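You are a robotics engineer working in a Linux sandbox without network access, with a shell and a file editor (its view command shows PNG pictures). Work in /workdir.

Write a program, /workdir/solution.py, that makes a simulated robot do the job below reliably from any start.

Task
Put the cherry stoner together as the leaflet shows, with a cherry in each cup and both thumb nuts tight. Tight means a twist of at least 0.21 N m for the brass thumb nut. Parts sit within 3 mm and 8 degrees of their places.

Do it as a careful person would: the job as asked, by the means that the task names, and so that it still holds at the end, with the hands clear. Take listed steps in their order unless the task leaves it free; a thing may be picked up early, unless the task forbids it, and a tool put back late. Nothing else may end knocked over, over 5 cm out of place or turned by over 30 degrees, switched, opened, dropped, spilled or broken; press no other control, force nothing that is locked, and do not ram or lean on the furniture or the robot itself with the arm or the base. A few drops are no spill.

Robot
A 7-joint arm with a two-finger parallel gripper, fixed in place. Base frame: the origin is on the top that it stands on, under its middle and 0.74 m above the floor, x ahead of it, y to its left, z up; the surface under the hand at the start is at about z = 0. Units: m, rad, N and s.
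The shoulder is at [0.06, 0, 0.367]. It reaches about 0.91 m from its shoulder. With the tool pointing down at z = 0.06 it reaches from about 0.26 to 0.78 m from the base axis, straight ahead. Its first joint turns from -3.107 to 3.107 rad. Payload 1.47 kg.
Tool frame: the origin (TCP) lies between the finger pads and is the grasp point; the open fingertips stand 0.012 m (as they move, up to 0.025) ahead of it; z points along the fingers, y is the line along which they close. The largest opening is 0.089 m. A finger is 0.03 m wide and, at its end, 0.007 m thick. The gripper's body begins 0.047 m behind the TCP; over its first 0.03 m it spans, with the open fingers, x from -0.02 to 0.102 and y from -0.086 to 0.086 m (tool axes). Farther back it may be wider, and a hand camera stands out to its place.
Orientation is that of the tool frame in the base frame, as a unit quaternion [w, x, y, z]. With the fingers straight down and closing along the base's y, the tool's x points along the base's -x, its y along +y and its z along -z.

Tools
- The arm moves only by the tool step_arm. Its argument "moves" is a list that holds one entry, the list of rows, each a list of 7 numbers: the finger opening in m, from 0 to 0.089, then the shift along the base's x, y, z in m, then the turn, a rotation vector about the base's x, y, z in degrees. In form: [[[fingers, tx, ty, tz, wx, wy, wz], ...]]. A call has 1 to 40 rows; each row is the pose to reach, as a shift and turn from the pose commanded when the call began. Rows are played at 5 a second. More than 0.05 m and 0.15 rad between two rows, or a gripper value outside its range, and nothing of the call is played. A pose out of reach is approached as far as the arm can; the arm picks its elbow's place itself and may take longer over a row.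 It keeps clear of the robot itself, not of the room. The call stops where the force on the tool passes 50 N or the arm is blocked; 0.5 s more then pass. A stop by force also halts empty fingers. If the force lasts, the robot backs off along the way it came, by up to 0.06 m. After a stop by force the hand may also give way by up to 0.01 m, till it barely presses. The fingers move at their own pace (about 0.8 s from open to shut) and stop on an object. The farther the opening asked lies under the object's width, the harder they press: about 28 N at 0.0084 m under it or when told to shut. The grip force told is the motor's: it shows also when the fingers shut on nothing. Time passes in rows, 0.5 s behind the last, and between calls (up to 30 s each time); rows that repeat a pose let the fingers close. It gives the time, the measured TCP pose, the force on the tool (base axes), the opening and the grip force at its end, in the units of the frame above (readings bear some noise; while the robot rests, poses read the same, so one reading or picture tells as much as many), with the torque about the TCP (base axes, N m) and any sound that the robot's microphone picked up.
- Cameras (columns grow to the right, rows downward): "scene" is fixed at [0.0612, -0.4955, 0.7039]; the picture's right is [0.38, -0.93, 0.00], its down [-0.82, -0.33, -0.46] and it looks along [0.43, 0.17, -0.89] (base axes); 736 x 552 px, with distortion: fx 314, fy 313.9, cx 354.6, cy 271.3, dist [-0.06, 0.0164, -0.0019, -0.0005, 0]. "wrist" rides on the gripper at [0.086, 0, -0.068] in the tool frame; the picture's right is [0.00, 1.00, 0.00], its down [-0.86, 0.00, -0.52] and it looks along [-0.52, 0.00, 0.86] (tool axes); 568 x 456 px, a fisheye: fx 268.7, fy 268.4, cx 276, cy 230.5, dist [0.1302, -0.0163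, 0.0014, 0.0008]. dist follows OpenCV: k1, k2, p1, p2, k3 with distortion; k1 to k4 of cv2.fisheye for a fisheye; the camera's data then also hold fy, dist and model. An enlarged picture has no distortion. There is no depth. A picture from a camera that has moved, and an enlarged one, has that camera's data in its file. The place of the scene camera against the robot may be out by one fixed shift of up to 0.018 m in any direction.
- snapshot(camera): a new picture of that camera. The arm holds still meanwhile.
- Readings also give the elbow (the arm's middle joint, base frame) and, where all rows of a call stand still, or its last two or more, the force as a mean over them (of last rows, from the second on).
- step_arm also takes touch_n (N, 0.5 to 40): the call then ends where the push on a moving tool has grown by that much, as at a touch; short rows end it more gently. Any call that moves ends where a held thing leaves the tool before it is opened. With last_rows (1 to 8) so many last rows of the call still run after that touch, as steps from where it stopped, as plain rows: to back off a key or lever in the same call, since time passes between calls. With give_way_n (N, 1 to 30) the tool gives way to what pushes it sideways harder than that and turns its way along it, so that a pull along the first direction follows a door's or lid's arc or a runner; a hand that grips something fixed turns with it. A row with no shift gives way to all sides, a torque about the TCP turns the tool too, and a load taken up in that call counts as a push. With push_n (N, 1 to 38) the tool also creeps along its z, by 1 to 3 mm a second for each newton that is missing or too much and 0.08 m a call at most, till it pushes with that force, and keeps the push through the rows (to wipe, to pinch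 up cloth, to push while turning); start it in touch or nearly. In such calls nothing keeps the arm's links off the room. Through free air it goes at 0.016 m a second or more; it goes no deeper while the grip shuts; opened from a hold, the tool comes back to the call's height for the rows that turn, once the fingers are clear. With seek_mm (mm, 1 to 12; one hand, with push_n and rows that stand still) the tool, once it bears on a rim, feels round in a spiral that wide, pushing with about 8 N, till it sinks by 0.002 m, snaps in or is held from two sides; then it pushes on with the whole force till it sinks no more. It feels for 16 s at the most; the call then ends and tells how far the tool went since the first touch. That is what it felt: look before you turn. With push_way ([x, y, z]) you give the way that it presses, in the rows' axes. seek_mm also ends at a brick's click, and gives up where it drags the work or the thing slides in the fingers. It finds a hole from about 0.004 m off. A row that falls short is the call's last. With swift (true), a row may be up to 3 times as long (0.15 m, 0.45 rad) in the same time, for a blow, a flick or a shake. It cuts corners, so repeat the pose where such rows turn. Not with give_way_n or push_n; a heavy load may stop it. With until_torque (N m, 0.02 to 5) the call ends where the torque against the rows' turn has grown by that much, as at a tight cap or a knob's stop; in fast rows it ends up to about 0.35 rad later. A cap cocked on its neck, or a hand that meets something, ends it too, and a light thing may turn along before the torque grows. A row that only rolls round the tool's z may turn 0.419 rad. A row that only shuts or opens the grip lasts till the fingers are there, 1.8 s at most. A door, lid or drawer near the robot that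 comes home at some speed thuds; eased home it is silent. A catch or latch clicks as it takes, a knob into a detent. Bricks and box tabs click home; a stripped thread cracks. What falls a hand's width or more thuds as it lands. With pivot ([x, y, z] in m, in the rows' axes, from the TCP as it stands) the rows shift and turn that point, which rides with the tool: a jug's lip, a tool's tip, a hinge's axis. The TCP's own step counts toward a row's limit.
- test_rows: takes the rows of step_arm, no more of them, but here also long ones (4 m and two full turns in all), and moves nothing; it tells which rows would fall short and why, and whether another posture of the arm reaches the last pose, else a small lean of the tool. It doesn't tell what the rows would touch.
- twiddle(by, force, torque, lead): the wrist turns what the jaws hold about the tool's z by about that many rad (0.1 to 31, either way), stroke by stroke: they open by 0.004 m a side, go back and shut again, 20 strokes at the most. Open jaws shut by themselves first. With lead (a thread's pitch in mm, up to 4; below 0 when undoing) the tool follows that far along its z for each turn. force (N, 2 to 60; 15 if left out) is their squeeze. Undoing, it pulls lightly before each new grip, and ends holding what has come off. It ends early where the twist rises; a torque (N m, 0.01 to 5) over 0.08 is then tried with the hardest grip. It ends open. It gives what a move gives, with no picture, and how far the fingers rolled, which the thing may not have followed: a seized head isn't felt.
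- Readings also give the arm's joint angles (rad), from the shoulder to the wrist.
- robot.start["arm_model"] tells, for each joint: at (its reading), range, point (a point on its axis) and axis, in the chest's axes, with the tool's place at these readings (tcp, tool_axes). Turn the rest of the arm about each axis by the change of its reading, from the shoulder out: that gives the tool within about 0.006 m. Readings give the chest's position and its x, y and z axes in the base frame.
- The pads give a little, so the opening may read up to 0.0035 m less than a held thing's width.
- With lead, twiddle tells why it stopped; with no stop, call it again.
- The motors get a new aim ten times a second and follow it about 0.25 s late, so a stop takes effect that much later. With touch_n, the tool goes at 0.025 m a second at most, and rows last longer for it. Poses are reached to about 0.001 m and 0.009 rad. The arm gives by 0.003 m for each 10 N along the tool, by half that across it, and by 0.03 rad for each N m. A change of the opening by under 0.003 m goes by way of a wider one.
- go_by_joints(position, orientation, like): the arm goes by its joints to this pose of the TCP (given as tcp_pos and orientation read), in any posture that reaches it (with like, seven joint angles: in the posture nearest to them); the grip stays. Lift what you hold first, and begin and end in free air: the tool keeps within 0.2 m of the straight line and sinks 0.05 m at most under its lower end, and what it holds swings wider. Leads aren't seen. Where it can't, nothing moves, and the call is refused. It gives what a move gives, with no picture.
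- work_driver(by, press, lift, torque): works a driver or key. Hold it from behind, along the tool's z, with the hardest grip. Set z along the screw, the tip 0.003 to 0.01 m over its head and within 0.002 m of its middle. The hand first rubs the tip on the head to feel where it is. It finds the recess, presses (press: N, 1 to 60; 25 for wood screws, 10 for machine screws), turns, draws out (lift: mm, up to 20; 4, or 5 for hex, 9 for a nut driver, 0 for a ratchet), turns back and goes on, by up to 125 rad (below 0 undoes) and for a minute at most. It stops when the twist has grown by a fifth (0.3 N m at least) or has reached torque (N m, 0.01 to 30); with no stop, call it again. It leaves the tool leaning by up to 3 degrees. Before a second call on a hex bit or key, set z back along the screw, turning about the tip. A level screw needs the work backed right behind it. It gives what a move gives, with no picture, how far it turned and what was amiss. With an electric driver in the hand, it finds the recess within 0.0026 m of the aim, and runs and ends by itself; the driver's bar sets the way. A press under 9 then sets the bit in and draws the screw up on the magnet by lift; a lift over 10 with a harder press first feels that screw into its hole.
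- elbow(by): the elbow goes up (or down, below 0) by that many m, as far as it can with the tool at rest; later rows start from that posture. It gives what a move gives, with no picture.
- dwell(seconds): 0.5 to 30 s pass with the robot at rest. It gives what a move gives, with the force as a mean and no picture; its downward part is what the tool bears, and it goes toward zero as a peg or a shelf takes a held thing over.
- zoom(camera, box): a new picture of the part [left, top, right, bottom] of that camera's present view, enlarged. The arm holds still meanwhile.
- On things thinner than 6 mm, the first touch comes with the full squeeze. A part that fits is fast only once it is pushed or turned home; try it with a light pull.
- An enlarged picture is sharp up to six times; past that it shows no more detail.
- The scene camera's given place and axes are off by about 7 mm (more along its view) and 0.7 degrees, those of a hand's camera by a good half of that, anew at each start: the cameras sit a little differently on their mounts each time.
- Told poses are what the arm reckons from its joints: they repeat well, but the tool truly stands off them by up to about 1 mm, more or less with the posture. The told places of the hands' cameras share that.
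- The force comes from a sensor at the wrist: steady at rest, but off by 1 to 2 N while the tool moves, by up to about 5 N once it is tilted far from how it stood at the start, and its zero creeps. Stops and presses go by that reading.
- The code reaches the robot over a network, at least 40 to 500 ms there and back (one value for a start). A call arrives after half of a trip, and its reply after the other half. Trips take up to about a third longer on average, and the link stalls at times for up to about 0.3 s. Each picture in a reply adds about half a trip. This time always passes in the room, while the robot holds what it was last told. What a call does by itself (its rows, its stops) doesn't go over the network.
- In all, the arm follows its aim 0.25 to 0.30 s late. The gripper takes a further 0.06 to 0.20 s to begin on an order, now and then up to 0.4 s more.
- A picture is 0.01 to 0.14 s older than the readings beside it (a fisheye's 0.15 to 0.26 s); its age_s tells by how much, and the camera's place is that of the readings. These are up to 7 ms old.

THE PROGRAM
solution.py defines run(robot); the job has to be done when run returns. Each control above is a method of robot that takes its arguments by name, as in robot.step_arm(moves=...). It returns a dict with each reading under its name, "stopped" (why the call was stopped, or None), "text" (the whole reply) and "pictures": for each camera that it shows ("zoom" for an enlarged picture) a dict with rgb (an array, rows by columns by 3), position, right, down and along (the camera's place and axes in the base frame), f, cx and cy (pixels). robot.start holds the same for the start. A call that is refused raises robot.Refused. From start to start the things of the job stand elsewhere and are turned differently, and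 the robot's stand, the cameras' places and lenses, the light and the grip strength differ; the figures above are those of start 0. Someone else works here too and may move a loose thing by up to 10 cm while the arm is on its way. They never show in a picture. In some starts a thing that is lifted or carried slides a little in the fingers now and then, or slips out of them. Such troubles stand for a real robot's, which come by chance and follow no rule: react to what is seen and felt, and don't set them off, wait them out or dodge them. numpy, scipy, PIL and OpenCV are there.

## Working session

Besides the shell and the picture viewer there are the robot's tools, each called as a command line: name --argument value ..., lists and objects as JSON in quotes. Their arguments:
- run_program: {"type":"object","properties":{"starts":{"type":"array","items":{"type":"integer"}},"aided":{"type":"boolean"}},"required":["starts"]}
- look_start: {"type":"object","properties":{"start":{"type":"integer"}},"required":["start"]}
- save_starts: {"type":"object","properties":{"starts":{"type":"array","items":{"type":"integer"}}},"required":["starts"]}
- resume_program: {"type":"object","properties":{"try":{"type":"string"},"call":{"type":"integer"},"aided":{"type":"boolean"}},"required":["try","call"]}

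Start 0 reads:
t: 0.0
tcp_pos: [0.4064, -0.2222, 0.3619]
orientation: [0.0, -0.001, 1.0, -0.001]
force: [0.0, 0.0, 0.0]
torque: [0.0, 0.0, 0.0]
finger_gap: 0.0888
gripper_force: 0.1
joint angles: [-0.967, -0.232, 0.365, 2.168, 0.087, 1.192, 2.496]
elbow: [0.064, 0.027, 0.6631]
chest position: [0.0001, -0.0001, 0.367]
chest axes: [[1.0, 0.0, 0.0], [0.0, 1.0, 0.0], [0.0, 0.0, 1.0]]
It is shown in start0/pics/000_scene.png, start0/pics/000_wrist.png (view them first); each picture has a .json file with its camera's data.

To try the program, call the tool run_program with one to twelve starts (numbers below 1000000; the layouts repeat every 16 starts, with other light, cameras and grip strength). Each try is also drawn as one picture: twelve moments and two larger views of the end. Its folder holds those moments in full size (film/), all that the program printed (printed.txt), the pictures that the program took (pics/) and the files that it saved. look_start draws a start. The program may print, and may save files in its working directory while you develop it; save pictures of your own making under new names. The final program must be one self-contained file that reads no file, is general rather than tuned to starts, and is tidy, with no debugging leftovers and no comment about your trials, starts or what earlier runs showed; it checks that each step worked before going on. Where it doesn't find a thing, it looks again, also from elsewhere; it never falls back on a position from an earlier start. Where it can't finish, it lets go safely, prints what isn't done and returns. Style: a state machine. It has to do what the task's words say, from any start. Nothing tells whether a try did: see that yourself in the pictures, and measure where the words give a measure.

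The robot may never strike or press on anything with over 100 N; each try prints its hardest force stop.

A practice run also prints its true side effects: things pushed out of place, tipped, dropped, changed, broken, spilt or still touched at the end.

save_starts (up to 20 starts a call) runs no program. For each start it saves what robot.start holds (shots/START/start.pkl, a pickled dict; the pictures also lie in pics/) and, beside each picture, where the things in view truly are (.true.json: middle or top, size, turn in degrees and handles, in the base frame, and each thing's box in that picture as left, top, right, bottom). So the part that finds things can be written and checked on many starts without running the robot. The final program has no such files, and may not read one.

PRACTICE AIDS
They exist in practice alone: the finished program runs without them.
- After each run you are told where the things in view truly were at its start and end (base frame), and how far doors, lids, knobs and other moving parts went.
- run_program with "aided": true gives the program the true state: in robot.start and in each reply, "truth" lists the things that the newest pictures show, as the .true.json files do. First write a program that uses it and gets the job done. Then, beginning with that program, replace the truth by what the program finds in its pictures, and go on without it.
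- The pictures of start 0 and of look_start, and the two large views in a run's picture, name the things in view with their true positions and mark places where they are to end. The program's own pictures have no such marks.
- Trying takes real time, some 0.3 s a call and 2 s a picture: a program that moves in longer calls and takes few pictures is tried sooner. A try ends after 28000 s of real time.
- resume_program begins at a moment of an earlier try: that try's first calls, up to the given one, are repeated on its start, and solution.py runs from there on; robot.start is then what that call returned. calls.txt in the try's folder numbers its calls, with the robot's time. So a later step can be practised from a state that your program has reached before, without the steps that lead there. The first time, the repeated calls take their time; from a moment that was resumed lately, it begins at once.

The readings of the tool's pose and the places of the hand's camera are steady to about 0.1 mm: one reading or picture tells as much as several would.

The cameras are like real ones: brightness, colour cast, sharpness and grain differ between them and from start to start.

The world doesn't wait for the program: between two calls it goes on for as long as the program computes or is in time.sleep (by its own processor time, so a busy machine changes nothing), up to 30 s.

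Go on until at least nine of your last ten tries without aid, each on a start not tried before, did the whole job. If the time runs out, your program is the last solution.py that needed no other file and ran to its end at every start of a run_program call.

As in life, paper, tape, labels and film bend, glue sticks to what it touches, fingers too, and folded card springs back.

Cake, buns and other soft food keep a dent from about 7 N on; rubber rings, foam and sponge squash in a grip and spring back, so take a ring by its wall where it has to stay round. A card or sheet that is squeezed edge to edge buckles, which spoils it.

```bash
cd /workdir && ls -laR . | head -50 && cat start0/pics/*.json && nproc && free -g && python3 -c "import cv2, numpy, scipy; print(cv2.__version__, numpy.__version__, scipy.__version__)"
```

```text
.:
total 16
drwxr-xr-x  4 agent agent 4096 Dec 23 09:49 .
drwxr-xr-x 22 root  root  4096 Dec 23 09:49 ..
drwxr-xr-x  2 agent agent 4096 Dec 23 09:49 pics
drwxr-xr-x  3 agent agent 4096 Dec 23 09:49 start0

./pics:
total 8
drwxr-xr-x 2 agent agent 4096 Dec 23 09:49 .
drwxr-xr-x 4 agent agent 4096 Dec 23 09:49 ..

./start0:
total 12
drwxr-xr-x 3 agent agent 4096 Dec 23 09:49 .
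drwxr-xr-x 4 agent agent 4096 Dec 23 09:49 ..
drwxr-xr-x 2 agent agent 4096 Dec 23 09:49 pics

./start0/pics:
total 1076
drwxr-xr-x 2 agent agent   4096 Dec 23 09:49 .
drwxr-xr-x 3 agent agent   4096 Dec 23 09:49 ..
-rw-r--r-- 1 agent agent    276 Jan  1  1970 000_scene.json
-rw-r--r-- 1 agent agent 662146 Jan  1  1970 000_scene.png
-rw-r--r-- 1 agent agent    271 Jan  1  1970 000_wrist.json
-rw-r--r-- 1 agent agent 418999 Jan  1  1970 000_wrist.png
{"position": [0.0612, -0.4955, 0.7039], "right": [0.3764, -0.9264, 0.0], "down": [-0.8215, -0.3338, -0.4622], "along": [0.4282, 0.174, -0.8868], "f": 314.0, "cx": 354.6, "cy": 271.3, "fy": 313.9, "dist": [-0.06, 0.0164, -0.0019, -0.0005, 0], "model": "radial", "age_s": 0.083}{"position": [0.321, -0.2216, 0.4295], "right": [-0.0023, 1.0, -0.0024], "down": [0.856, 0.0032, 0.5171], "along": [0.5171, -0.0008, -0.856], "f": 268.7, "cx": 276.0, "cy": 230.5, "fy": 268.4, "dist": [0.1302, -0.0163, 0.0014, 0.0008], "model": "fisheye", "age_s": 0.222}2
               total        used        free      shared  buff/cache   available
Mem:               3           0           3           0           0           3
Swap:              0           0           0
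4.12.0 2.3.5 1.16.1
```

View /workdir/start0/pics/000_scene.png

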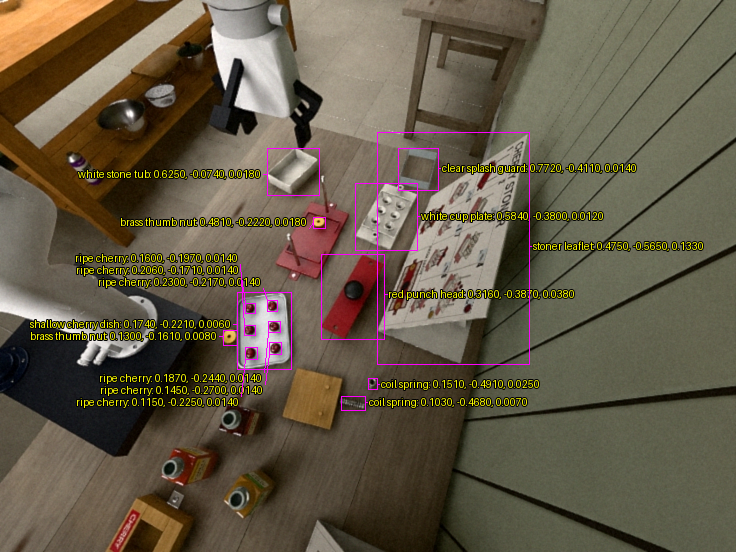

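View /workdir/start0/pics/000_wrist.png

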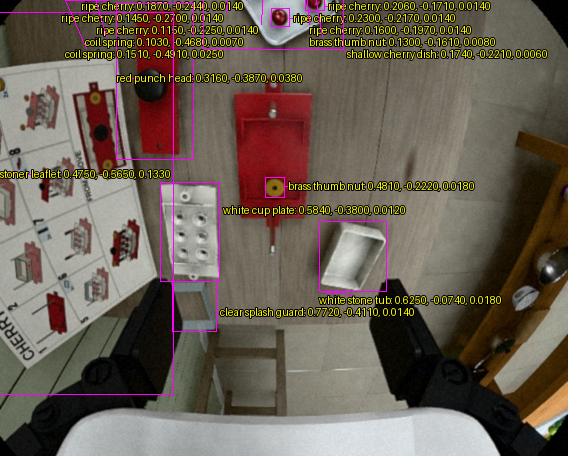

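save_starts --starts '[0,1,2,3,4,5,6,7,8,9,10,11,12,13,14,15]'

```text
shots/0: start.pkl, pics/000_scene.true.json, pics/000_wrist.true.json
shots/1: start.pkl, pics/000_scene.true.json, pics/000_wrist.true.json
shots/2: start.pkl, pics/000_scene.true.json, pics/000_wrist.true.json
shots/3: start.pkl, pics/000_scene.true.json, pics/000_wrist.true.json
shots/4: start.pkl, pics/000_scene.true.json, pics/000_wrist.true.json
shots/5: start.pkl, pics/000_scene.true.json, pics/000_wrist.true.json
shots/6: start.pkl, pics/000_scene.true.json, pics/000_wrist.true.json
shots/7: start.pkl, pics/000_scene.true.json, pics/000_wrist.true.json
shots/8: start.pkl, pics/000_scene.true.json, pics/000_wrist.true.json
shots/9: start.pkl, pics/000_scene.true.json, pics/000_wrist.true.json
shots/10: start.pkl, pics/000_scene.true.json, pics/000_wrist.true.json
shots/11: start.pkl, pics/000_scene.true.json, pics/000_wrist.true.json
shots/12: start.pkl, pics/000_scene.true.json, pics/000_wrist.true.json
shots/13: start.pkl, pics/000_scene.true.json, pics/000_wrist.true.json
shots/14: start.pkl, pics/000_scene.true.json, pics/000_wrist.true.json
shots/15: start.pkl, pics/000_scene.true.json, pics/000_wrist.true.json
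```

look_start --start 1

```text
t: 0.0
tcp_pos: [0.4533, -0.0923, 0.3465]
orientation: [0.0, -0.001, 1.0, 0.0]
force: [0.0, 0.0, 0.0]
torque: [0.0, 0.0, 0.0]
finger_gap: 0.0888
gripper_force: 0.0
joint angles: [-1.749, -0.883, 1.147, 2.164, 0.784, 1.48, 2.251]
elbow: [0.1451, 0.201, 0.57]
chest position: [-0.0001, -0.0, 0.367]
chest axes: [[1.0, -0.0002, 0.0], [0.0002, 1.0, 0.0], [0.0, 0.0, 1.0]]
pictures: runs/002_start1/pics/000_scene.png, runs/002_start1/pics/000_wrist.png
```

```bash
cd /workdir && ls -R shots/0 runs && python3 -c "
import pickle, json
d=pickle.load(open('shots/0/start.pkl','rb'))
for k,v in d.items():
    if k!='pictures': print(k, v)
for k,v in d['pictures'].items():
    print(k,{a:(b if a!='rgb' else b.shape) for a,b in v.items()})
"; cat shots/0/pics/000_scene.true.json
```

```text
runs:
002_start1

runs/002_start1:
pics

runs/002_start1/pics:
000_scene.json
000_scene.png
000_wrist.json
000_wrist.png

shots/0:
pics
start.pkl

shots/0/pics:
000_scene.json
000_scene.png
000_scene.true.json
000_wrist.json
000_wrist.png
000_wrist.true.json
stopped None
text t: 0.0
tcp_pos: [0.4064, -0.2222, 0.3619]
orientation: [0.0, -0.001, 1.0, -0.001]
force: [0.0, 0.0, 0.0]
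torque: [0.0, 0.0, 0.0]
finger_gap: 0.0888
gripper_force: 0.1
joint angles: [-0.967, -0.232, 0.365, 2.168, 0.087, 1.192, 2.496]
elbow: [0.064, 0.027, 0.6631]
chest position: [0.0001, -0.0001, 0.367]
chest axes: [[1.0, 0.0, 0.0], [0.0, 1.0, 0.0], [0.0, 0.0, 1.0]]
t 0.0
tcp_pos [0.4064, -0.2222, 0.3619]
orientation [0.0, -0.001, 1.0, -0.001]
force [0.0, 0.0, 0.0]
torque [0.0, 0.0, 0.0]
finger_gap 0.0888
gripper_force 0.1
joint angles [-0.967, -0.232, 0.365, 2.168, 0.087, 1.192, 2.496]
elbow [0.064, 0.027, 0.6631]
chest position [0.0001, -0.0001, 0.367]
chest axes [[1.0, 0.0, 0.0], [0.0, 1.0, 0.0], [0.0, 0.0, 1.0]]
arm_model {'at': [-0.96726, -0.23213, 0.36442, 2.16787, 0.08727, 1.19119, 2.49634], 'range': [[-3.05433, 3.05433], [-2.02458, 2.05949], [-3.05433, 3.05433], [-0.05236, 3.15905], [-3.05433, 3.05433], [-1.65806, 3.10669], [-3.05433, 3.05433]], 'point': [[0.06, 0.0, 0.0], [0.06, 0.0, 0.0], [0.0217, 0.0555, 0.2852], [0.0642, 0.0268, 0.2965], [0.3456, -0.176, 0.2417], [0.3456, -0.176, 0.2417], [0.4064, -0.2218, 0.1448]], 'axis': [[0.0, 0.0, 1.0], [0.8233, 0.5676, 0.0], [-0.1306, 0.1895, 0.9732], [0.5723, 0.8159, -0.082], [0.7429, -0.5582, -0.3694], [0.6004, 0.7997, -0.0011], [0.0003, -0.0016, -1.0]], 'slides': [False, False, False, False, False, False, False], 'tcp': [0.4064, -0.222, -0.005], 'tool_axes': [[-1.0, -0.0012, -0.0003], [-0.0012, 1.0, -0.0016], [0.0003, -0.0016, -1.0]]}
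scene {'position': array([ 0.0612, -0.4955,  0.7039]), 'right': array([ 0.3764, -0.9264,  0.    ]), 'down': array([-0.8215, -0.3338, -0.4622]), 'along': array([ 0.4282,  0.174 , -0.8868]), 'f': 314.0, 'cx': 354.6, 'cy': 271.3, 'fy': 313.9, 'dist': array([-0.06  ,  0.0164, -0.0019, -0.0005,  0.    ]), 'model': 'radial', 'age_s': 0.083, 'rgb': (552, 736, 3)}
wrist {'position': array([ 0.321 , -0.2216,  0.4295]), 'right': array([-0.0023,  1.    , -0.0024]), 'down': array([0.856 , 0.0032, 0.5171]), 'along': array([ 5.171e-01, -8.000e-04, -8.560e-01]), 'f': 268.7, 'cx': 276.0, 'cy': 230.5, 'fy': 268.4, 'dist': array([ 0.1302, -0.0163,  0.0014,  0.0008]), 'model': 'fisheye', 'age_s': 0.222, 'rgb': (456, 568, 3)}
{"time_s": 0.0, "things": [{"name": "white stone tub", "centre": [0.625, -0.074, 0.018], "size": [0.128, 0.088, 0.036], "yaw": 167.0, "tilt": 0, "foot_top_z": [0.0, 0.036], "box": [267, 148, 319, 195]}, {"name": "white cup plate", "centre": [0.584, -0.38, 0.012], "size": [0.2, 0.098, 0.024], "yaw": 176.0, "tilt": 0, "foot_top_z": [0.0, 0.024], "box": [355, 183, 417, 250]}, {"name": "ripe cherry", "centre": [0.23, -0.217, 0.014], "size": [0.024, 0.023, 0.02], "yaw": -148.0, "tilt": 8, "foot_top_z": [0.002, 0.026], "box": [267, 300, 277, 311]}, {"name": "ripe cherry", "centre": [0.187, -0.244, 0.014], "size": [0.024, 0.023, 0.02], "yaw": -81.0, "tilt": 8, "foot_top_z": [0.002, 0.026], "box": [268, 321, 280, 332]}, {"name": "ripe cherry", "centre": [0.145, -0.27, 0.014], "size": [0.024, 0.023, 0.02], "yaw": -14.0, "tilt": 8, "foot_top_z": [0.002, 0.026], "box": [269, 342, 281, 354]}, {"name": "ripe cherry", "centre": [0.206, -0.171, 0.014], "size": [0.024, 0.023, 0.02], "yaw": 53.0, "tilt": 8, "foot_top_z": [0.002, 0.026], "box": [245, 303, 255, 313]}, {"name": "ripe cherry",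 "centre": [0.16, -0.197, 0.014], "size": [0.024, 0.023, 0.02], "yaw": 120.0, "tilt": 8, "foot_top_z": [0.002, 0.026], "box": [244, 325, 255, 335]}, {"name": "ripe cherry", "centre": [0.115, -0.225, 0.014], "size": [0.024, 0.023, 0.02], "yaw": -173.0, "tilt": 8, "foot_top_z": [0.002, 0.026], "box": [245, 347, 257, 359]}, {"name": "clear splash guard", "centre": [0.772, -0.411, 0.014], "size": [0.128, 0.088, 0.028], "yaw": -175.0, "tilt": 0, "foot_top_z": [0.0, 0.028], "box": [398, 148, 438, 190]}, {"name": "red punch head", "centre": [0.316, -0.387, 0.038], "size": [0.2, 0.058, 0.075], "yaw": 175.0, "tilt": 0, "foot_top_z": [0.0, 0.075], "box": [321, 254, 384, 339]}, {"name": "coil spring", "centre": [0.103, -0.468, 0.007], "size": [0.016, 0.016, 0.05], "yaw": 9.0, "tilt": 90, "foot_top_z": [-0.003, 0.018], "box": [341, 396, 365, 410]}, {"name": "coil spring", "centre": [0.151, -0.491, 0.025], "size": [0.016, 0.016, 0.05], "yaw": 150.0, "tilt": 0, "foot_top_z": [0.0, 0.05], "box": [368, 378, 377, 389]}, {"name": "brass thumb nut", "centre": [0.481, -0.222, 0.018], "size": [0.03, 0.03, 0.015], "yaw": 123.0, "tilt": 0, "foot_top_z": [0.01, 0.025], "box": [313, 217, 325, 228]}, {"name": "brass thumb nut", "centre": [0.13, -0.161, 0.008], "size": [0.03, 0.03, 0.015], "yaw": 20.0, "tilt": 0, "foot_top_z": [0.0, 0.015], "box": [223, 330, 237, 345]}, {"name": "shallow cherry dish", "centre": [0.174, -0.221, 0.006], "size": [0.165, 0.115, 0.012], "yaw": -149.0, "tilt": 0, "foot_top_z": [0.0, 0.012], "box": [237, 292, 291, 369]}, {"name": "stoner leaflet", "centre": [0.475, -0.565, 0.133], "size": [0.42, 0.193, 0.265], "yaw": 178.0, "tilt": 0, "foot_top_z": [0.0, 0.265], "box": [377, 132, 529, 364]}]}
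```

View /workdir/runs/002_start1/pics/000_scene.png

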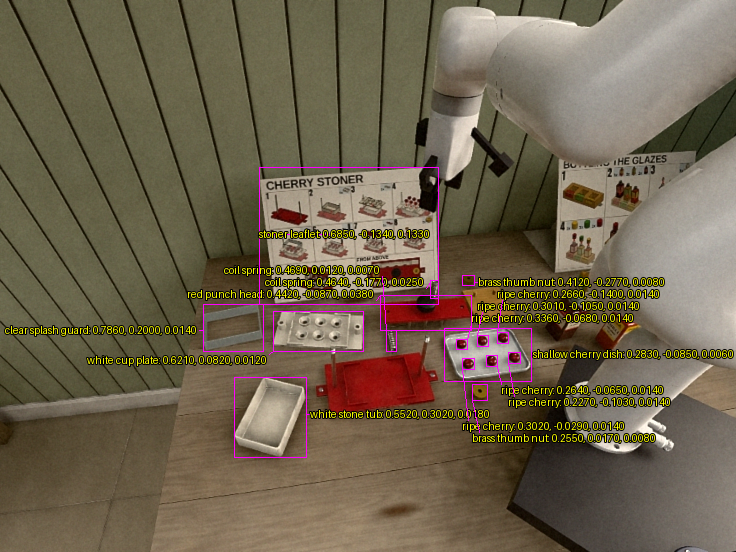

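View /workdir/runs/002_start1/pics/000_wrist.png

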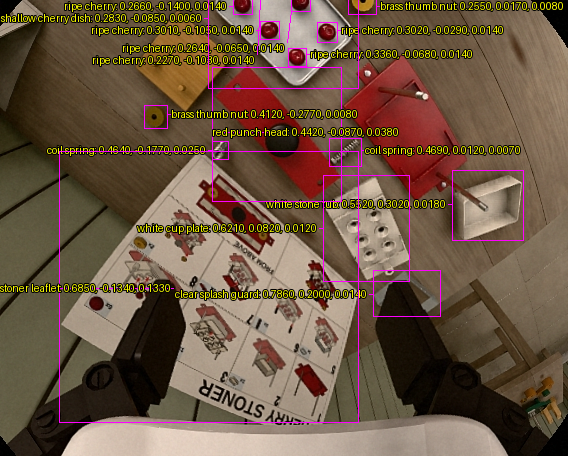

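```bash
cd /workdir && mkdir -p tools viz && cat > tools/montage.py <<'E'
import cv2, numpy as np, sys
def montage(files, cols, out, scale=1.0, labels=None):
    ims=[cv2.imread(f) if isinstance(f,str) else f for f in files]
    h=max(i.shape[0] for i in ims); w=max(i.shape[1] for i in ims)
    h=int(h*scale); w=int(w*scale)
    rows=(len(ims)+cols-1)//cols
    M=np.zeros((rows*h,cols*w,3),np.uint8)
    for k,i in enumerate(ims):
        i=cv2.resize(i,None,fx=scale,fy=scale,interpolation=cv2.INTER_AREA if scale<1 else cv2.INTER_CUBIC)
        i=i[:h,:w].copy()
        cv2.putText(i,str(labels[k]) if labels else str(k),(5,20),0,0.6,(0,255,255),2)
        M[(k//cols)*h:(k//cols)*h+i.shape[0],(k%cols)*w:(k%cols)*w+i.shape[1]]=i
    cv2.imwrite(out,M)
if __name__=='__main__':
    montage(sys.argv[4:],int(sys.argv[2]),sys.argv[1],float(sys.argv[3]),[f.split('/')[-1][:18] for f in sys.argv[4:]])
E
python3 -c "
import sys; sys.path.insert(0,'tools')
from montage import *
for a in range(0,16,8):
    montage([f'shots/{i}/pics/000_scene.png' for i in range(a,a+8)],3,f'viz/sc{a}.png',0.9,list(range(a,a+8)))
"
python3 - <<'E'
import json,pickle
for i in range(16):
    d=pickle.load(open(f'/workdir/shots/{i}/start.pkl','rb'))
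    T=json.load(open(f'/workdir/shots/{i}/pics/000_scene.true.json'))['things']
    W=json.load(open(f'/workdir/shots/{i}/pics/000_wrist.true.json'))['things']
    print('==',i,d['tcp_pos'],d['orientation'],d['pictures']['scene']['position'],d['pictures']['scene']['f'],d['pictures']['wrist']['f'],d['pictures']['wrist']['model'], d['pictures']['wrist']['rgb'].shape)
    seen=set();s=''
    for t in T+W:
        k=(t['name'],tuple(t['centre']))
        if k in seen or t['name']=='ripe cherry': continue
        seen.add(k)
        s+=f" {t['name'].split()[-1]}{t['centre']}y{t['yaw']:.0f}t{t['tilt']};"
    print(s)
E
```

```text
== 0 [0.4064, -0.2222, 0.3619] [0.0, -0.001, 1.0, -0.001] [ 0.0612 -0.4955  0.7039] 314.0 268.7 fisheye (456, 568, 3)
 tub[0.625, -0.074, 0.018]y167t0; plate[0.584, -0.38, 0.012]y176t0; guard[0.772, -0.411, 0.014]y-175t0; head[0.316, -0.387, 0.038]y175t0; spring[0.103, -0.468, 0.007]y9t90; spring[0.151, -0.491, 0.025]y150t0; nut[0.481, -0.222, 0.018]y123t0; nut[0.13, -0.161, 0.008]y20t0; dish[0.174, -0.221, 0.006]y-149t0; leaflet[0.475, -0.565, 0.133]y178t0;
== 1 [0.4533, -0.0923, 0.3465] [0.0, -0.001, 1.0, 0.0] [0.2317 0.4845 0.7057] 384.3 268.7 fisheye (456, 568, 3)
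 tub[0.552, 0.302, 0.018]y-69t0; plate[0.621, 0.082, 0.012]y33t0; guard[0.786, 0.2, 0.014]y-128t0; head[0.442, -0.087, 0.038]y-139t0; spring[0.464, -0.177, 0.025]y170t0; spring[0.469, 0.012, 0.007]y-137t90; nut[0.412, -0.277, 0.008]y-61t0; nut[0.255, 0.017, 0.008]y-146t0; leaflet[0.685, -0.134, 0.133]y-135t0; dish[0.283, -0.085, 0.006]y-135t0;
== 2 [0.1976, -0.4838, 0.3191] [0.0, 0.0, 1.0, -0.001] [0.3939 0.6257 0.7162] 350.7 268.7 fisheye (456, 568, 3)
 tub[0.667, -0.172, 0.018]y-23t0; plate[0.563, -0.315, 0.012]y174t0; guard[0.756, -0.373, 0.014]y-179t0; head[0.348, -0.299, 0.038]y97t0; spring[0.056, -0.409, 0.025]y166t0; spring[0.122, -0.374, 0.037]y-75t0; nut[0.004, -0.385, 0.008]y91t0; nut[0.256, -0.377, 0.008]y63t0; board[0.163, -0.39, 0.013]y176t0; leaflet[0.444, -0.52, 0.133]y-179t0;
== 3 [0.4468, -0.1776, 0.3466] [-0.001, 0.0, 1.0, 0.001] [ 0.0649 -0.4954  0.546 ] 272.9 268.7 fisheye (456, 568, 3)
 tub[0.69, -0.198, 0.018]y85t0; plate[0.544, -0.376, 0.012]y-177t0; guard[0.747, -0.417, 0.014]y-169t0; head[0.315, -0.396, 0.038]y-176t0; spring[0.004, -0.371, 0.025]y27t0; spring[0.379, -0.312, 0.007]y179t90; nut[0.406, -0.204, 0.018]y144t0; nut[0.086, -0.511, 0.008]y107t0;
== 4 [0.2132, -0.3775, 0.3583] [0.0, 0.0, 1.0, 0.0] [ 0.3996 -0.4872  0.7005] 416.2 268.7 fisheye (456, 568, 3)
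 tub[0.698, -0.077, 0.018]y-146t0; plate[0.549, -0.381, 0.012]y171t0; guard[0.726, -0.311, 0.014]y95t0; head[0.315, -0.367, 0.038]y-180t0; spring[0.085, -0.327, 0.025]y-170t0; spring[0.416, -0.432, 0.025]y104t0; nut[0.366, -0.292, 0.009]y-22t18; nut[0.235, -0.442, 0.008]y151t0; board[0.128, -0.4, 0.013]y-180t0; bottle[-0.005, -0.29, 0.064]y-172t0;
== 5 [0.3219, -0.2864, 0.3404] [0.0, 0.0, 1.0, 0.0] [ 0.2183 -0.4905  0.6989] 411.4 268.7 fisheye (456, 568, 3)
 tub[0.72, -0.179, 0.018]y52t0; plate[0.549, -0.381, 0.012]y180t0; guard[0.752, -0.394, 0.014]y-170t0; head[0.31, -0.375, 0.038]y180t0; spring[0.315, -0.457, 0.025]y160t0; spring[0.082, -0.497, 0.037]y4t0; nut[0.373, -0.445, 0.008]y-29t0; nut[0.009, -0.437, 0.008]y-81t0; dish[0.179, -0.227, 0.006]y149t0; leaflet[0.44, -0.579, 0.133]y180t0;
== 6 [0.4606, 0.045, 0.3618] [0.0, 0.002, 1.0, -0.001] [0.0651 0.4832 0.5505] 393.1 268.7 fisheye (456, 568, 3)
 tub[0.611, 0.359, 0.018]y-15t0; plate[0.663, 0.144, 0.012]y-134t0; guard[0.813, 0.259, 0.014]y129t0; head[0.466, -0.008, 0.038]y-41t0; spring[0.45, -0.286, 0.025]y-43t0; spring[0.386, -0.225, 0.025]y43t0; nut[0.497, -0.221, 0.008]y-86t0; nut[0.358, -0.285, 0.008]y-57t0; leaflet[0.724, -0.064, 0.133]y-136t0; dish[0.279, -0.042, 0.006]y-102t0;
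== 7 [0.3518, -0.2493, 0.3483] [0.001, 0.0, 1.0, 0.001] [ 0.395  -0.4873  0.7014] 344.8 268.7 fisheye (456, 568, 3)
 tub[0.551, 0.007, 0.018]y-33t0; plate[0.533, -0.303, 0.012]y-173t0; guard[0.744, -0.416, 0.014]y38t0; head[0.359, -0.313, 0.038]y-95t0; spring[0.248, -0.37, 0.025]y-143t0; spring[0.053, -0.275, 0.025]y118t0; nut[0.039, -0.356, 0.008]y-93t0; nut[0.216, -0.113, 0.008]y29t0; dish[0.197, -0.22, 0.006]y177t0; leaflet[0.44, -0.529, 0.133]y-180t0;
== 8 [0.3309, -0.3168, 0.396] [-0.001, 0.0, 1.0, 0.0] [0.4072 0.4759 0.5562] 315.3 268.7 fisheye (456, 568, 3)
 tub[0.725, -0.11, 0.018]y-55t0; plate[0.629, -0.385, 0.012]y7t0; guard[0.815, -0.36, 0.014]y-70t0; head[0.383, -0.355, 0.038]y154t0; spring[0.206, -0.472, 0.025]y3t0; spring[0.245, -0.503, 0.025]y-67t0; nut[0.154, -0.415, 0.01]y124t26; nut[0.064, -0.412, 0.008]y-155t0; board[0.204, -0.362, 0.013]y-168t0; leaflet[0.49, -0.579, 0.133]y180t0;
== 9 [0.4511, -0.0088, 0.3185] [0.0, 0.0, 1.0, 0.0] [ 0.0694 -0.4985  0.5457] 306.0 268.7 fisheye (456, 568, 3)
 tub[0.76, -0.102, 0.018]y-169t0; plate[0.638, -0.343, 0.012]y180t0; guard[0.835, -0.306, 0.014]y156t0; head[0.406, -0.328, 0.038]y180t0; spring[0.293, -0.467, 0.025]y-40t0; spring[0.445, -0.384, 0.025]y165t0; nut[0.501, -0.248, 0.008]y125t0; nut[0.177, -0.452, 0.008]y44t0; dish[0.306, -0.154, 0.006]y-173t0;
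== 10 [0.2843, -0.2914, 0.3519] [0.0, 0.0, 1.0, 0.0] [ 0.4016 -0.4856  0.5422] 363.2 268.7 fisheye (456, 568, 3)
 tub[0.751, -0.095, 0.018]y149t0; plate[0.595, -0.347, 0.012]y180t0; guard[0.786, -0.316, 0.014]y-59t0; head[0.346, -0.333, 0.038]y179t0; spring[0.215, -0.409, 0.025]y19t0; spring[0.451, -0.403, 0.025]y72t0; nut[0.374, -0.155, 0.011]y139t36; nut[0.195, -0.066, 0.008]y64t0; board[0.154, -0.366, 0.013]y179t0; dish[0.223, -0.145, 0.006]y179t0;
== 11 [0.3819, 0.0888, 0.378] [-0.001, 0.001, 1.0, 0.0] [0.2267 0.4878 0.7011] 327.2 268.7 fisheye (456, 568, 3)
 tub[0.62, 0.402, 0.018]y-59t0; plate[0.649, 0.202, 0.012]y-138t0; guard[0.816, 0.356, 0.014]y-26t0; head[0.467, 0.034, 0.038]y-153t0; spring[0.307, -0.149, 0.037]y91t0; spring[0.306, 0.165, 0.025]y2t0; nut[0.367, 0.133, 0.008]y164t0; nut[0.491, -0.142, 0.008]y-99t0; dish[0.252, 0.024, 0.006]y-128t0; bottle[0.201, -0.138, 0.064]y-127t0;
== 12 [0.2564, -0.4484, 0.3816] [0.0, -0.002, 1.0, 0.0] [ 0.0632 -0.4916  0.5423] 299.9 268.7 fisheye (456, 568, 3)
 tub[0.622, -0.007, 0.018]y84t0; plate[0.539, -0.319, 0.012]y179t0; guard[0.741, -0.375, 0.014]y139t0; head[0.316, -0.334, 0.038]y180t0; spring[0.277, -0.405, 0.025]y144t0; spring[0.034, -0.39, 0.025]y89t0; nut[0.213, -0.1, 0.008]y-11t0; nut[0.152, -0.096, 0.008]y93t0; leaflet[0.44, -0.529, 0.133]y180t0; board[0.128, -0.35, 0.013]y-180t0;
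== 13 [0.3752, 0.1115, 0.3908] [0.0, 0.0, 1.0, 0.0] [ 0.0616 -0.4865  0.704 ] 328.3 268.7 fisheye (456, 568, 3)
 tub[0.796, -0.094, 0.018]y38t0; plate[0.633, -0.373, 0.012]y-179t0; guard[0.825, -0.329, 0.014]y-59t0; head[0.412, -0.381, 0.038]y177t0; spring[0.544, -0.294, 0.025]y-20t0; spring[0.423, -0.273, 0.007]y6t90; nut[0.259, -0.16, 0.008]y-166t0; nut[0.259, -0.503, 0.008]y116t0;
== 14 [0.4594, -0.0585, 0.3259] [0.001, -0.001, 1.0, 0.0] [ 0.0663 -0.4915  0.5447] 349.7 268.7 fisheye (456, 568, 3)
 tub[0.719, -0.228, 0.018]y-132t0; plate[0.542, -0.39, 0.012]y-172t0; guard[0.751, -0.403, 0.014]y-111t0; head[0.31, -0.375, 0.038]y180t0; spring[0.385, -0.231, 0.035]y113t0; spring[0.319, -0.29, 0.025]y-160t0; nut[0.29, -0.448, 0.008]y-149t0; nut[0.251, -0.159, 0.008]y-136t0;
== 15 [0.1337, -0.4071, 0.3495] [0.001, 0.001, 1.0, 0.0] [ 0.2184 -0.4861  0.5412] 360.2 268.7 fisheye (456, 568, 3)
 tub[0.66, -0.005, 0.018]y-21t0; plate[0.584, -0.325, 0.012]y-172t0; guard[0.798, -0.315, 0.014]y-172t0; head[0.36, -0.325, 0.038]y180t0; spring[0.093, -0.447, 0.025]y121t0; spring[0.356, -0.258, 0.025]y-93t0; nut[0.056, -0.353, 0.008]y-94t0; nut[0.349, -0.393, 0.008]y-30t0; board[0.178, -0.35, 0.013]y-180t0; bottle[0.045, -0.24, 0.064]y-172t0;
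```

View /workdir/viz/sc0.png

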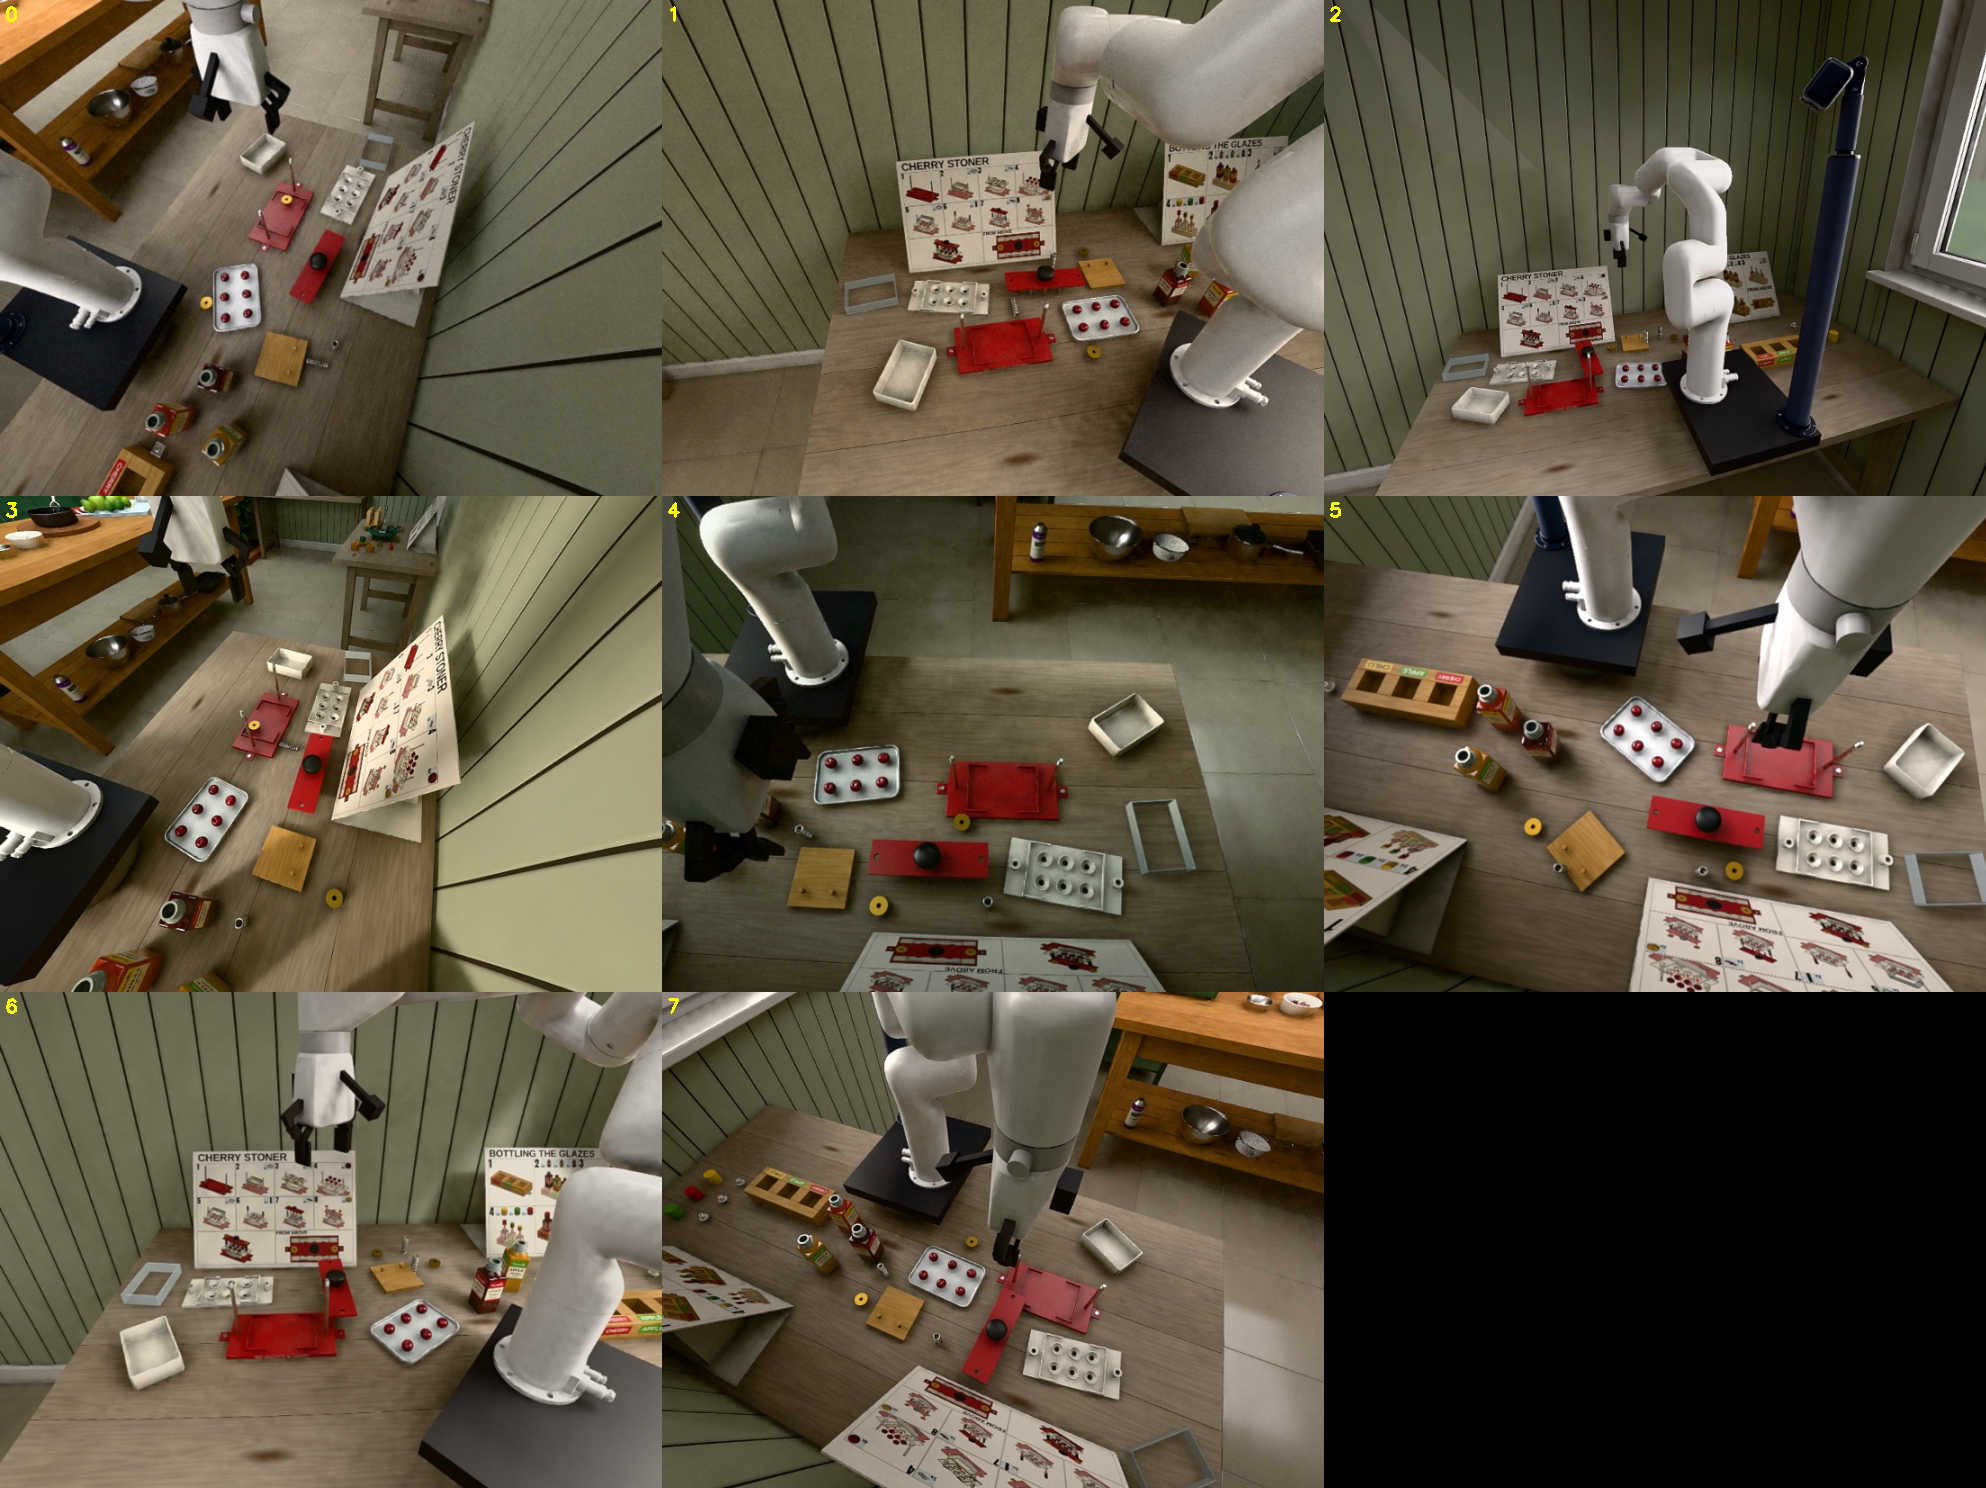

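View /workdir/viz/sc8.png

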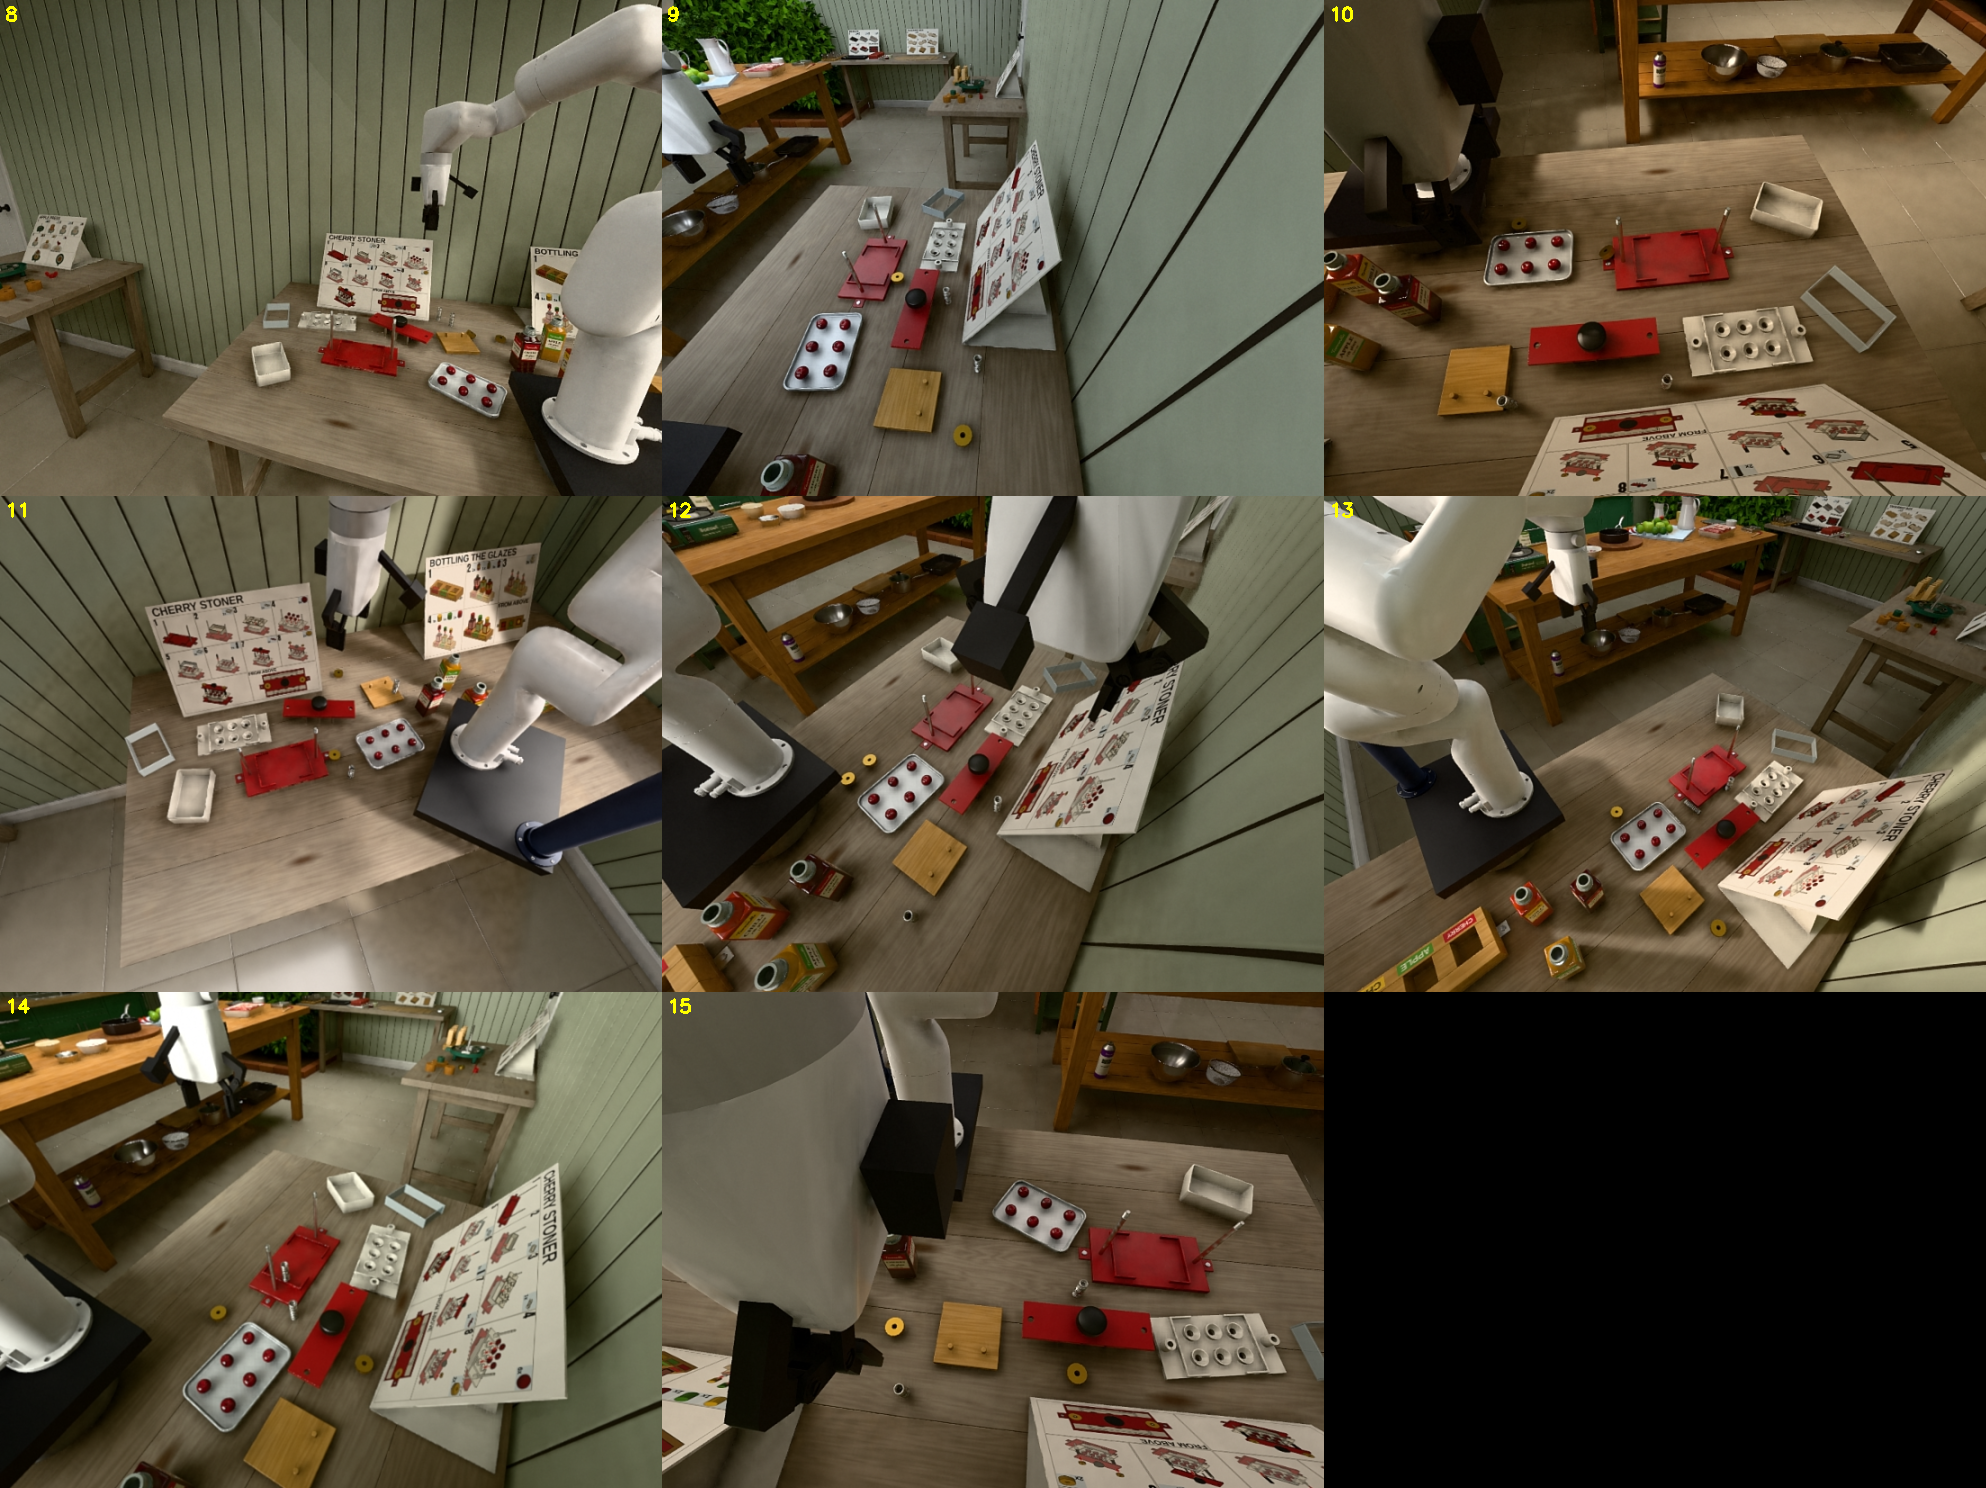

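```bash
cd /workdir && cat > solution.py <<'E'
import numpy as np, json
def run(robot):
    print(json.dumps(robot.start.get('truth'))[:6000])
    print([k for k in dir(robot) if not k.startswith('_')])
    for box in ([255,165,445,305],[258,185,350,260],[345,185,440,260],[262,245,440,305],[310,330,445,415],[270,300,370,360],[375,285,480,340],[195,295,275,355],[228,370,315,460]):
        r=robot.zoom(camera='scene',box=box)
        print({k:(v if k!='rgb' else v.shape) for k,v in r['pictures']['zoom'].items()})
    print(r['text'])
E
```

```text
(no output)
```

run_program --starts '[1]' --aided true

```text
start 1: the program ran to its end; ended at 1 s after 9 calls; force stops 0; side effects: none; picture: runs/003_start1/film.png
truly, at the start (base frame, m): white stone tub middle [0.552, 0.302, 0.018], turned -69.0 degrees; white cup plate middle [0.621, 0.082, 0.012], turned 33.0 degrees; ripe cherry middle [0.336, -0.068, 0.014], turned -135.0 degrees; ripe cherry middle [0.301, -0.105, 0.014], turned -68.0 degrees; ripe cherry middle [0.266, -0.14, 0.014], turned -1.0 degrees; ripe cherry middle [0.302, -0.029, 0.014], turned 66.0 degrees; ripe cherry middle [0.264, -0.065, 0.014], turned 133.0 degrees; ripe cherry middle [0.227, -0.103, 0.014], turned -160.0 degrees; clear splash guard middle [0.786, 0.2, 0.014], turned -128.0 degrees; red punch head middle [0.442, -0.087, 0.038], turned -139.0 degrees; coil spring middle [0.464, -0.177, 0.025], turned 170.0 degrees; coil spring middle [0.469, 0.012, 0.007], turned -137.0 degrees; brass thumb nut middle [0.412, -0.277, 0.008], turned -61.0 degrees; brass thumb nut middle [0.255, 0.017, 0.008], turned -146.0 degrees; stoner leaflet middle [0.685, -0.134, 0.133], turned -135.0 degrees; shallow cherry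 dish middle [0.283, -0.085, 0.006], turned -135.0 degrees
truly, at the end (base frame, m): white stone tub middle [0.552, 0.302, 0.018], turned -69.0 degrees; white cup plate middle [0.621, 0.082, 0.012], turned 33.0 degrees; ripe cherry middle [0.336, -0.068, 0.014], turned -135.0 degrees; ripe cherry middle [0.301, -0.105, 0.014], turned -68.0 degrees; ripe cherry middle [0.266, -0.14, 0.014], turned -1.0 degrees; ripe cherry middle [0.302, -0.029, 0.014], turned 66.0 degrees; ripe cherry middle [0.264, -0.065, 0.014], turned 133.0 degrees; ripe cherry middle [0.227, -0.103, 0.014], turned -160.0 degrees; clear splash guard middle [0.786, 0.2, 0.014], turned -128.0 degrees; red punch head middle [0.442, -0.087, 0.038], turned -139.0 degrees; coil spring middle [0.464, -0.177, 0.025], turned 170.0 degrees; coil spring middle [0.469, 0.012, 0.007], turned -137.0 degrees; brass thumb nut middle [0.412, -0.277, 0.008], turned -61.0 degrees; brass thumb nut middle [0.255, 0.017, 0.008], turned -146.0 degrees; stoner leaflet middle [0.685, -0.134, 0.133], turned -135.0 degrees; shallow cherry dish middle [0.283, -0.085, 0.006], turned -135.0 degrees
centre": [0.283, -0.085, 0.006], "size": [0.165, 0.115, 0.012], "yaw": -135.0, "tilt": 0, "foot_top_z": [0.0, 0.012]}]
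['Refused', 'start']
{'position': array([0.2317, 0.4845, 0.7057]), 'right': array([-0.7986, -0.6018,  0.    ]), 'down': array([-0.4041,  0.5362, -0.7411]), 'along': array([ 0.446 , -0.5919, -0.6714]), 'f': 1478.2, 'cx': 385.6, 'cy': 415.7, 'age_s': 0.103, 'rgb': (550, 736, 3)}
{'position': array([0.2317, 0.4845, 0.7057]), 'right': array([-0.7986, -0.6018,  0.    ]), 'down': array([-0.4041,  0.5362, -0.7411]), 'along': array([ 0.446 , -0.5919, -0.6714]), 'f': 2805.0, 'cx': 739.0, 'cy': 633.0, 'age_s': 0.08, 'rgb': (550, 736, 3)}
{'position': array([0.2317, 0.4845, 0.7057]), 'right': array([-0.7986, -0.6018,  0.    ]), 'down': array([-0.4041,  0.5362, -0.7411]), 'along': array([ 0.446 , -0.5919, -0.6714]), 'f': 2805.0, 'cx': 89.8, 'cy': 633.0, 'age_s': 0.066, 'rgb': (550, 736, 3)}
{'position': array([0.2317, 0.4845, 0.7057]), 'right': array([-0.7986, -0.6018,  0.    ]), 'down': array([-0.4041,  0.5362, -0.7411]), 'along': array([ 0.446 , -0.5919, -0.6714]), 'f': 1582.9, 'cx': 382.7, 'cy': 259.6, 'age_s': 0.1, 'rgb': (550, 736, 3)}
{'position': array([0.2317, 0.4845, 0.7057]), 'right': array([-0.7986, -0.6018,  0.    ]), 'down': array([-0.4041,  0.5362, -0.7411]), 'along': array([ 0.446 , -0.5919, -0.6714]), 'f': 2069.8, 'cx': 242.5, 'cy': -276.2, 'age_s': 0.087, 'rgb': (550, 736, 3)}
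{'position': array([0.2317, 0.4845, 0.7057]), 'right': array([-0.7986, -0.6018,  0.    ]), 'down': array([-0.4041,  0.5362, -0.7411]), 'along': array([ 0.446 , -0.5919, -0.6714]), 'f': 2810.7, 'cx': 622.6, 'cy': -157.0, 'age_s': 0.13, 'rgb': (550, 736, 3)}
{'position': array([0.2317, 0.4845, 0.7057]), 'right': array([-0.7986, -0.6018,  0.    ]), 'down': array([-0.4041,  0.5362, -0.7411]), 'along': array([ 0.446 , -0.5919, -0.6714]), 'f': 2665.4, 'cx': -141.9, 'cy': -13.4, 'age_s': 0.117, 'rgb': (550, 736, 3)}
{'position': array([0.2317, 0.4845, 0.7057]), 'right': array([-0.7986, -0.6018,  0.    ]), 'down': array([-0.4041,  0.5362, -0.7411]), 'along': array([ 0.446 , -0.5919, -0.6714]), 'f': 3453.6, 'cx': 1453.2, 'cy': -214.0, 'age_s': 0.083, 'rgb': (550, 736, 3)}
{'position': array([0.2317, 0.4845, 0.7057]), 'right': array([-0.7986, -0.6018,  0.    ]), 'down': array([-0.4041,  0.5362, -0.7411]), 'along': array([ 0.446 , -0.5919, -0.6714]), 'f': 2252.5, 'cx': 863.6, 'cy': -582.2, 'age_s': 0.127, 'rgb': (550, 736, 3)}
5.86 times; it has an f, cx and cy of its own
```

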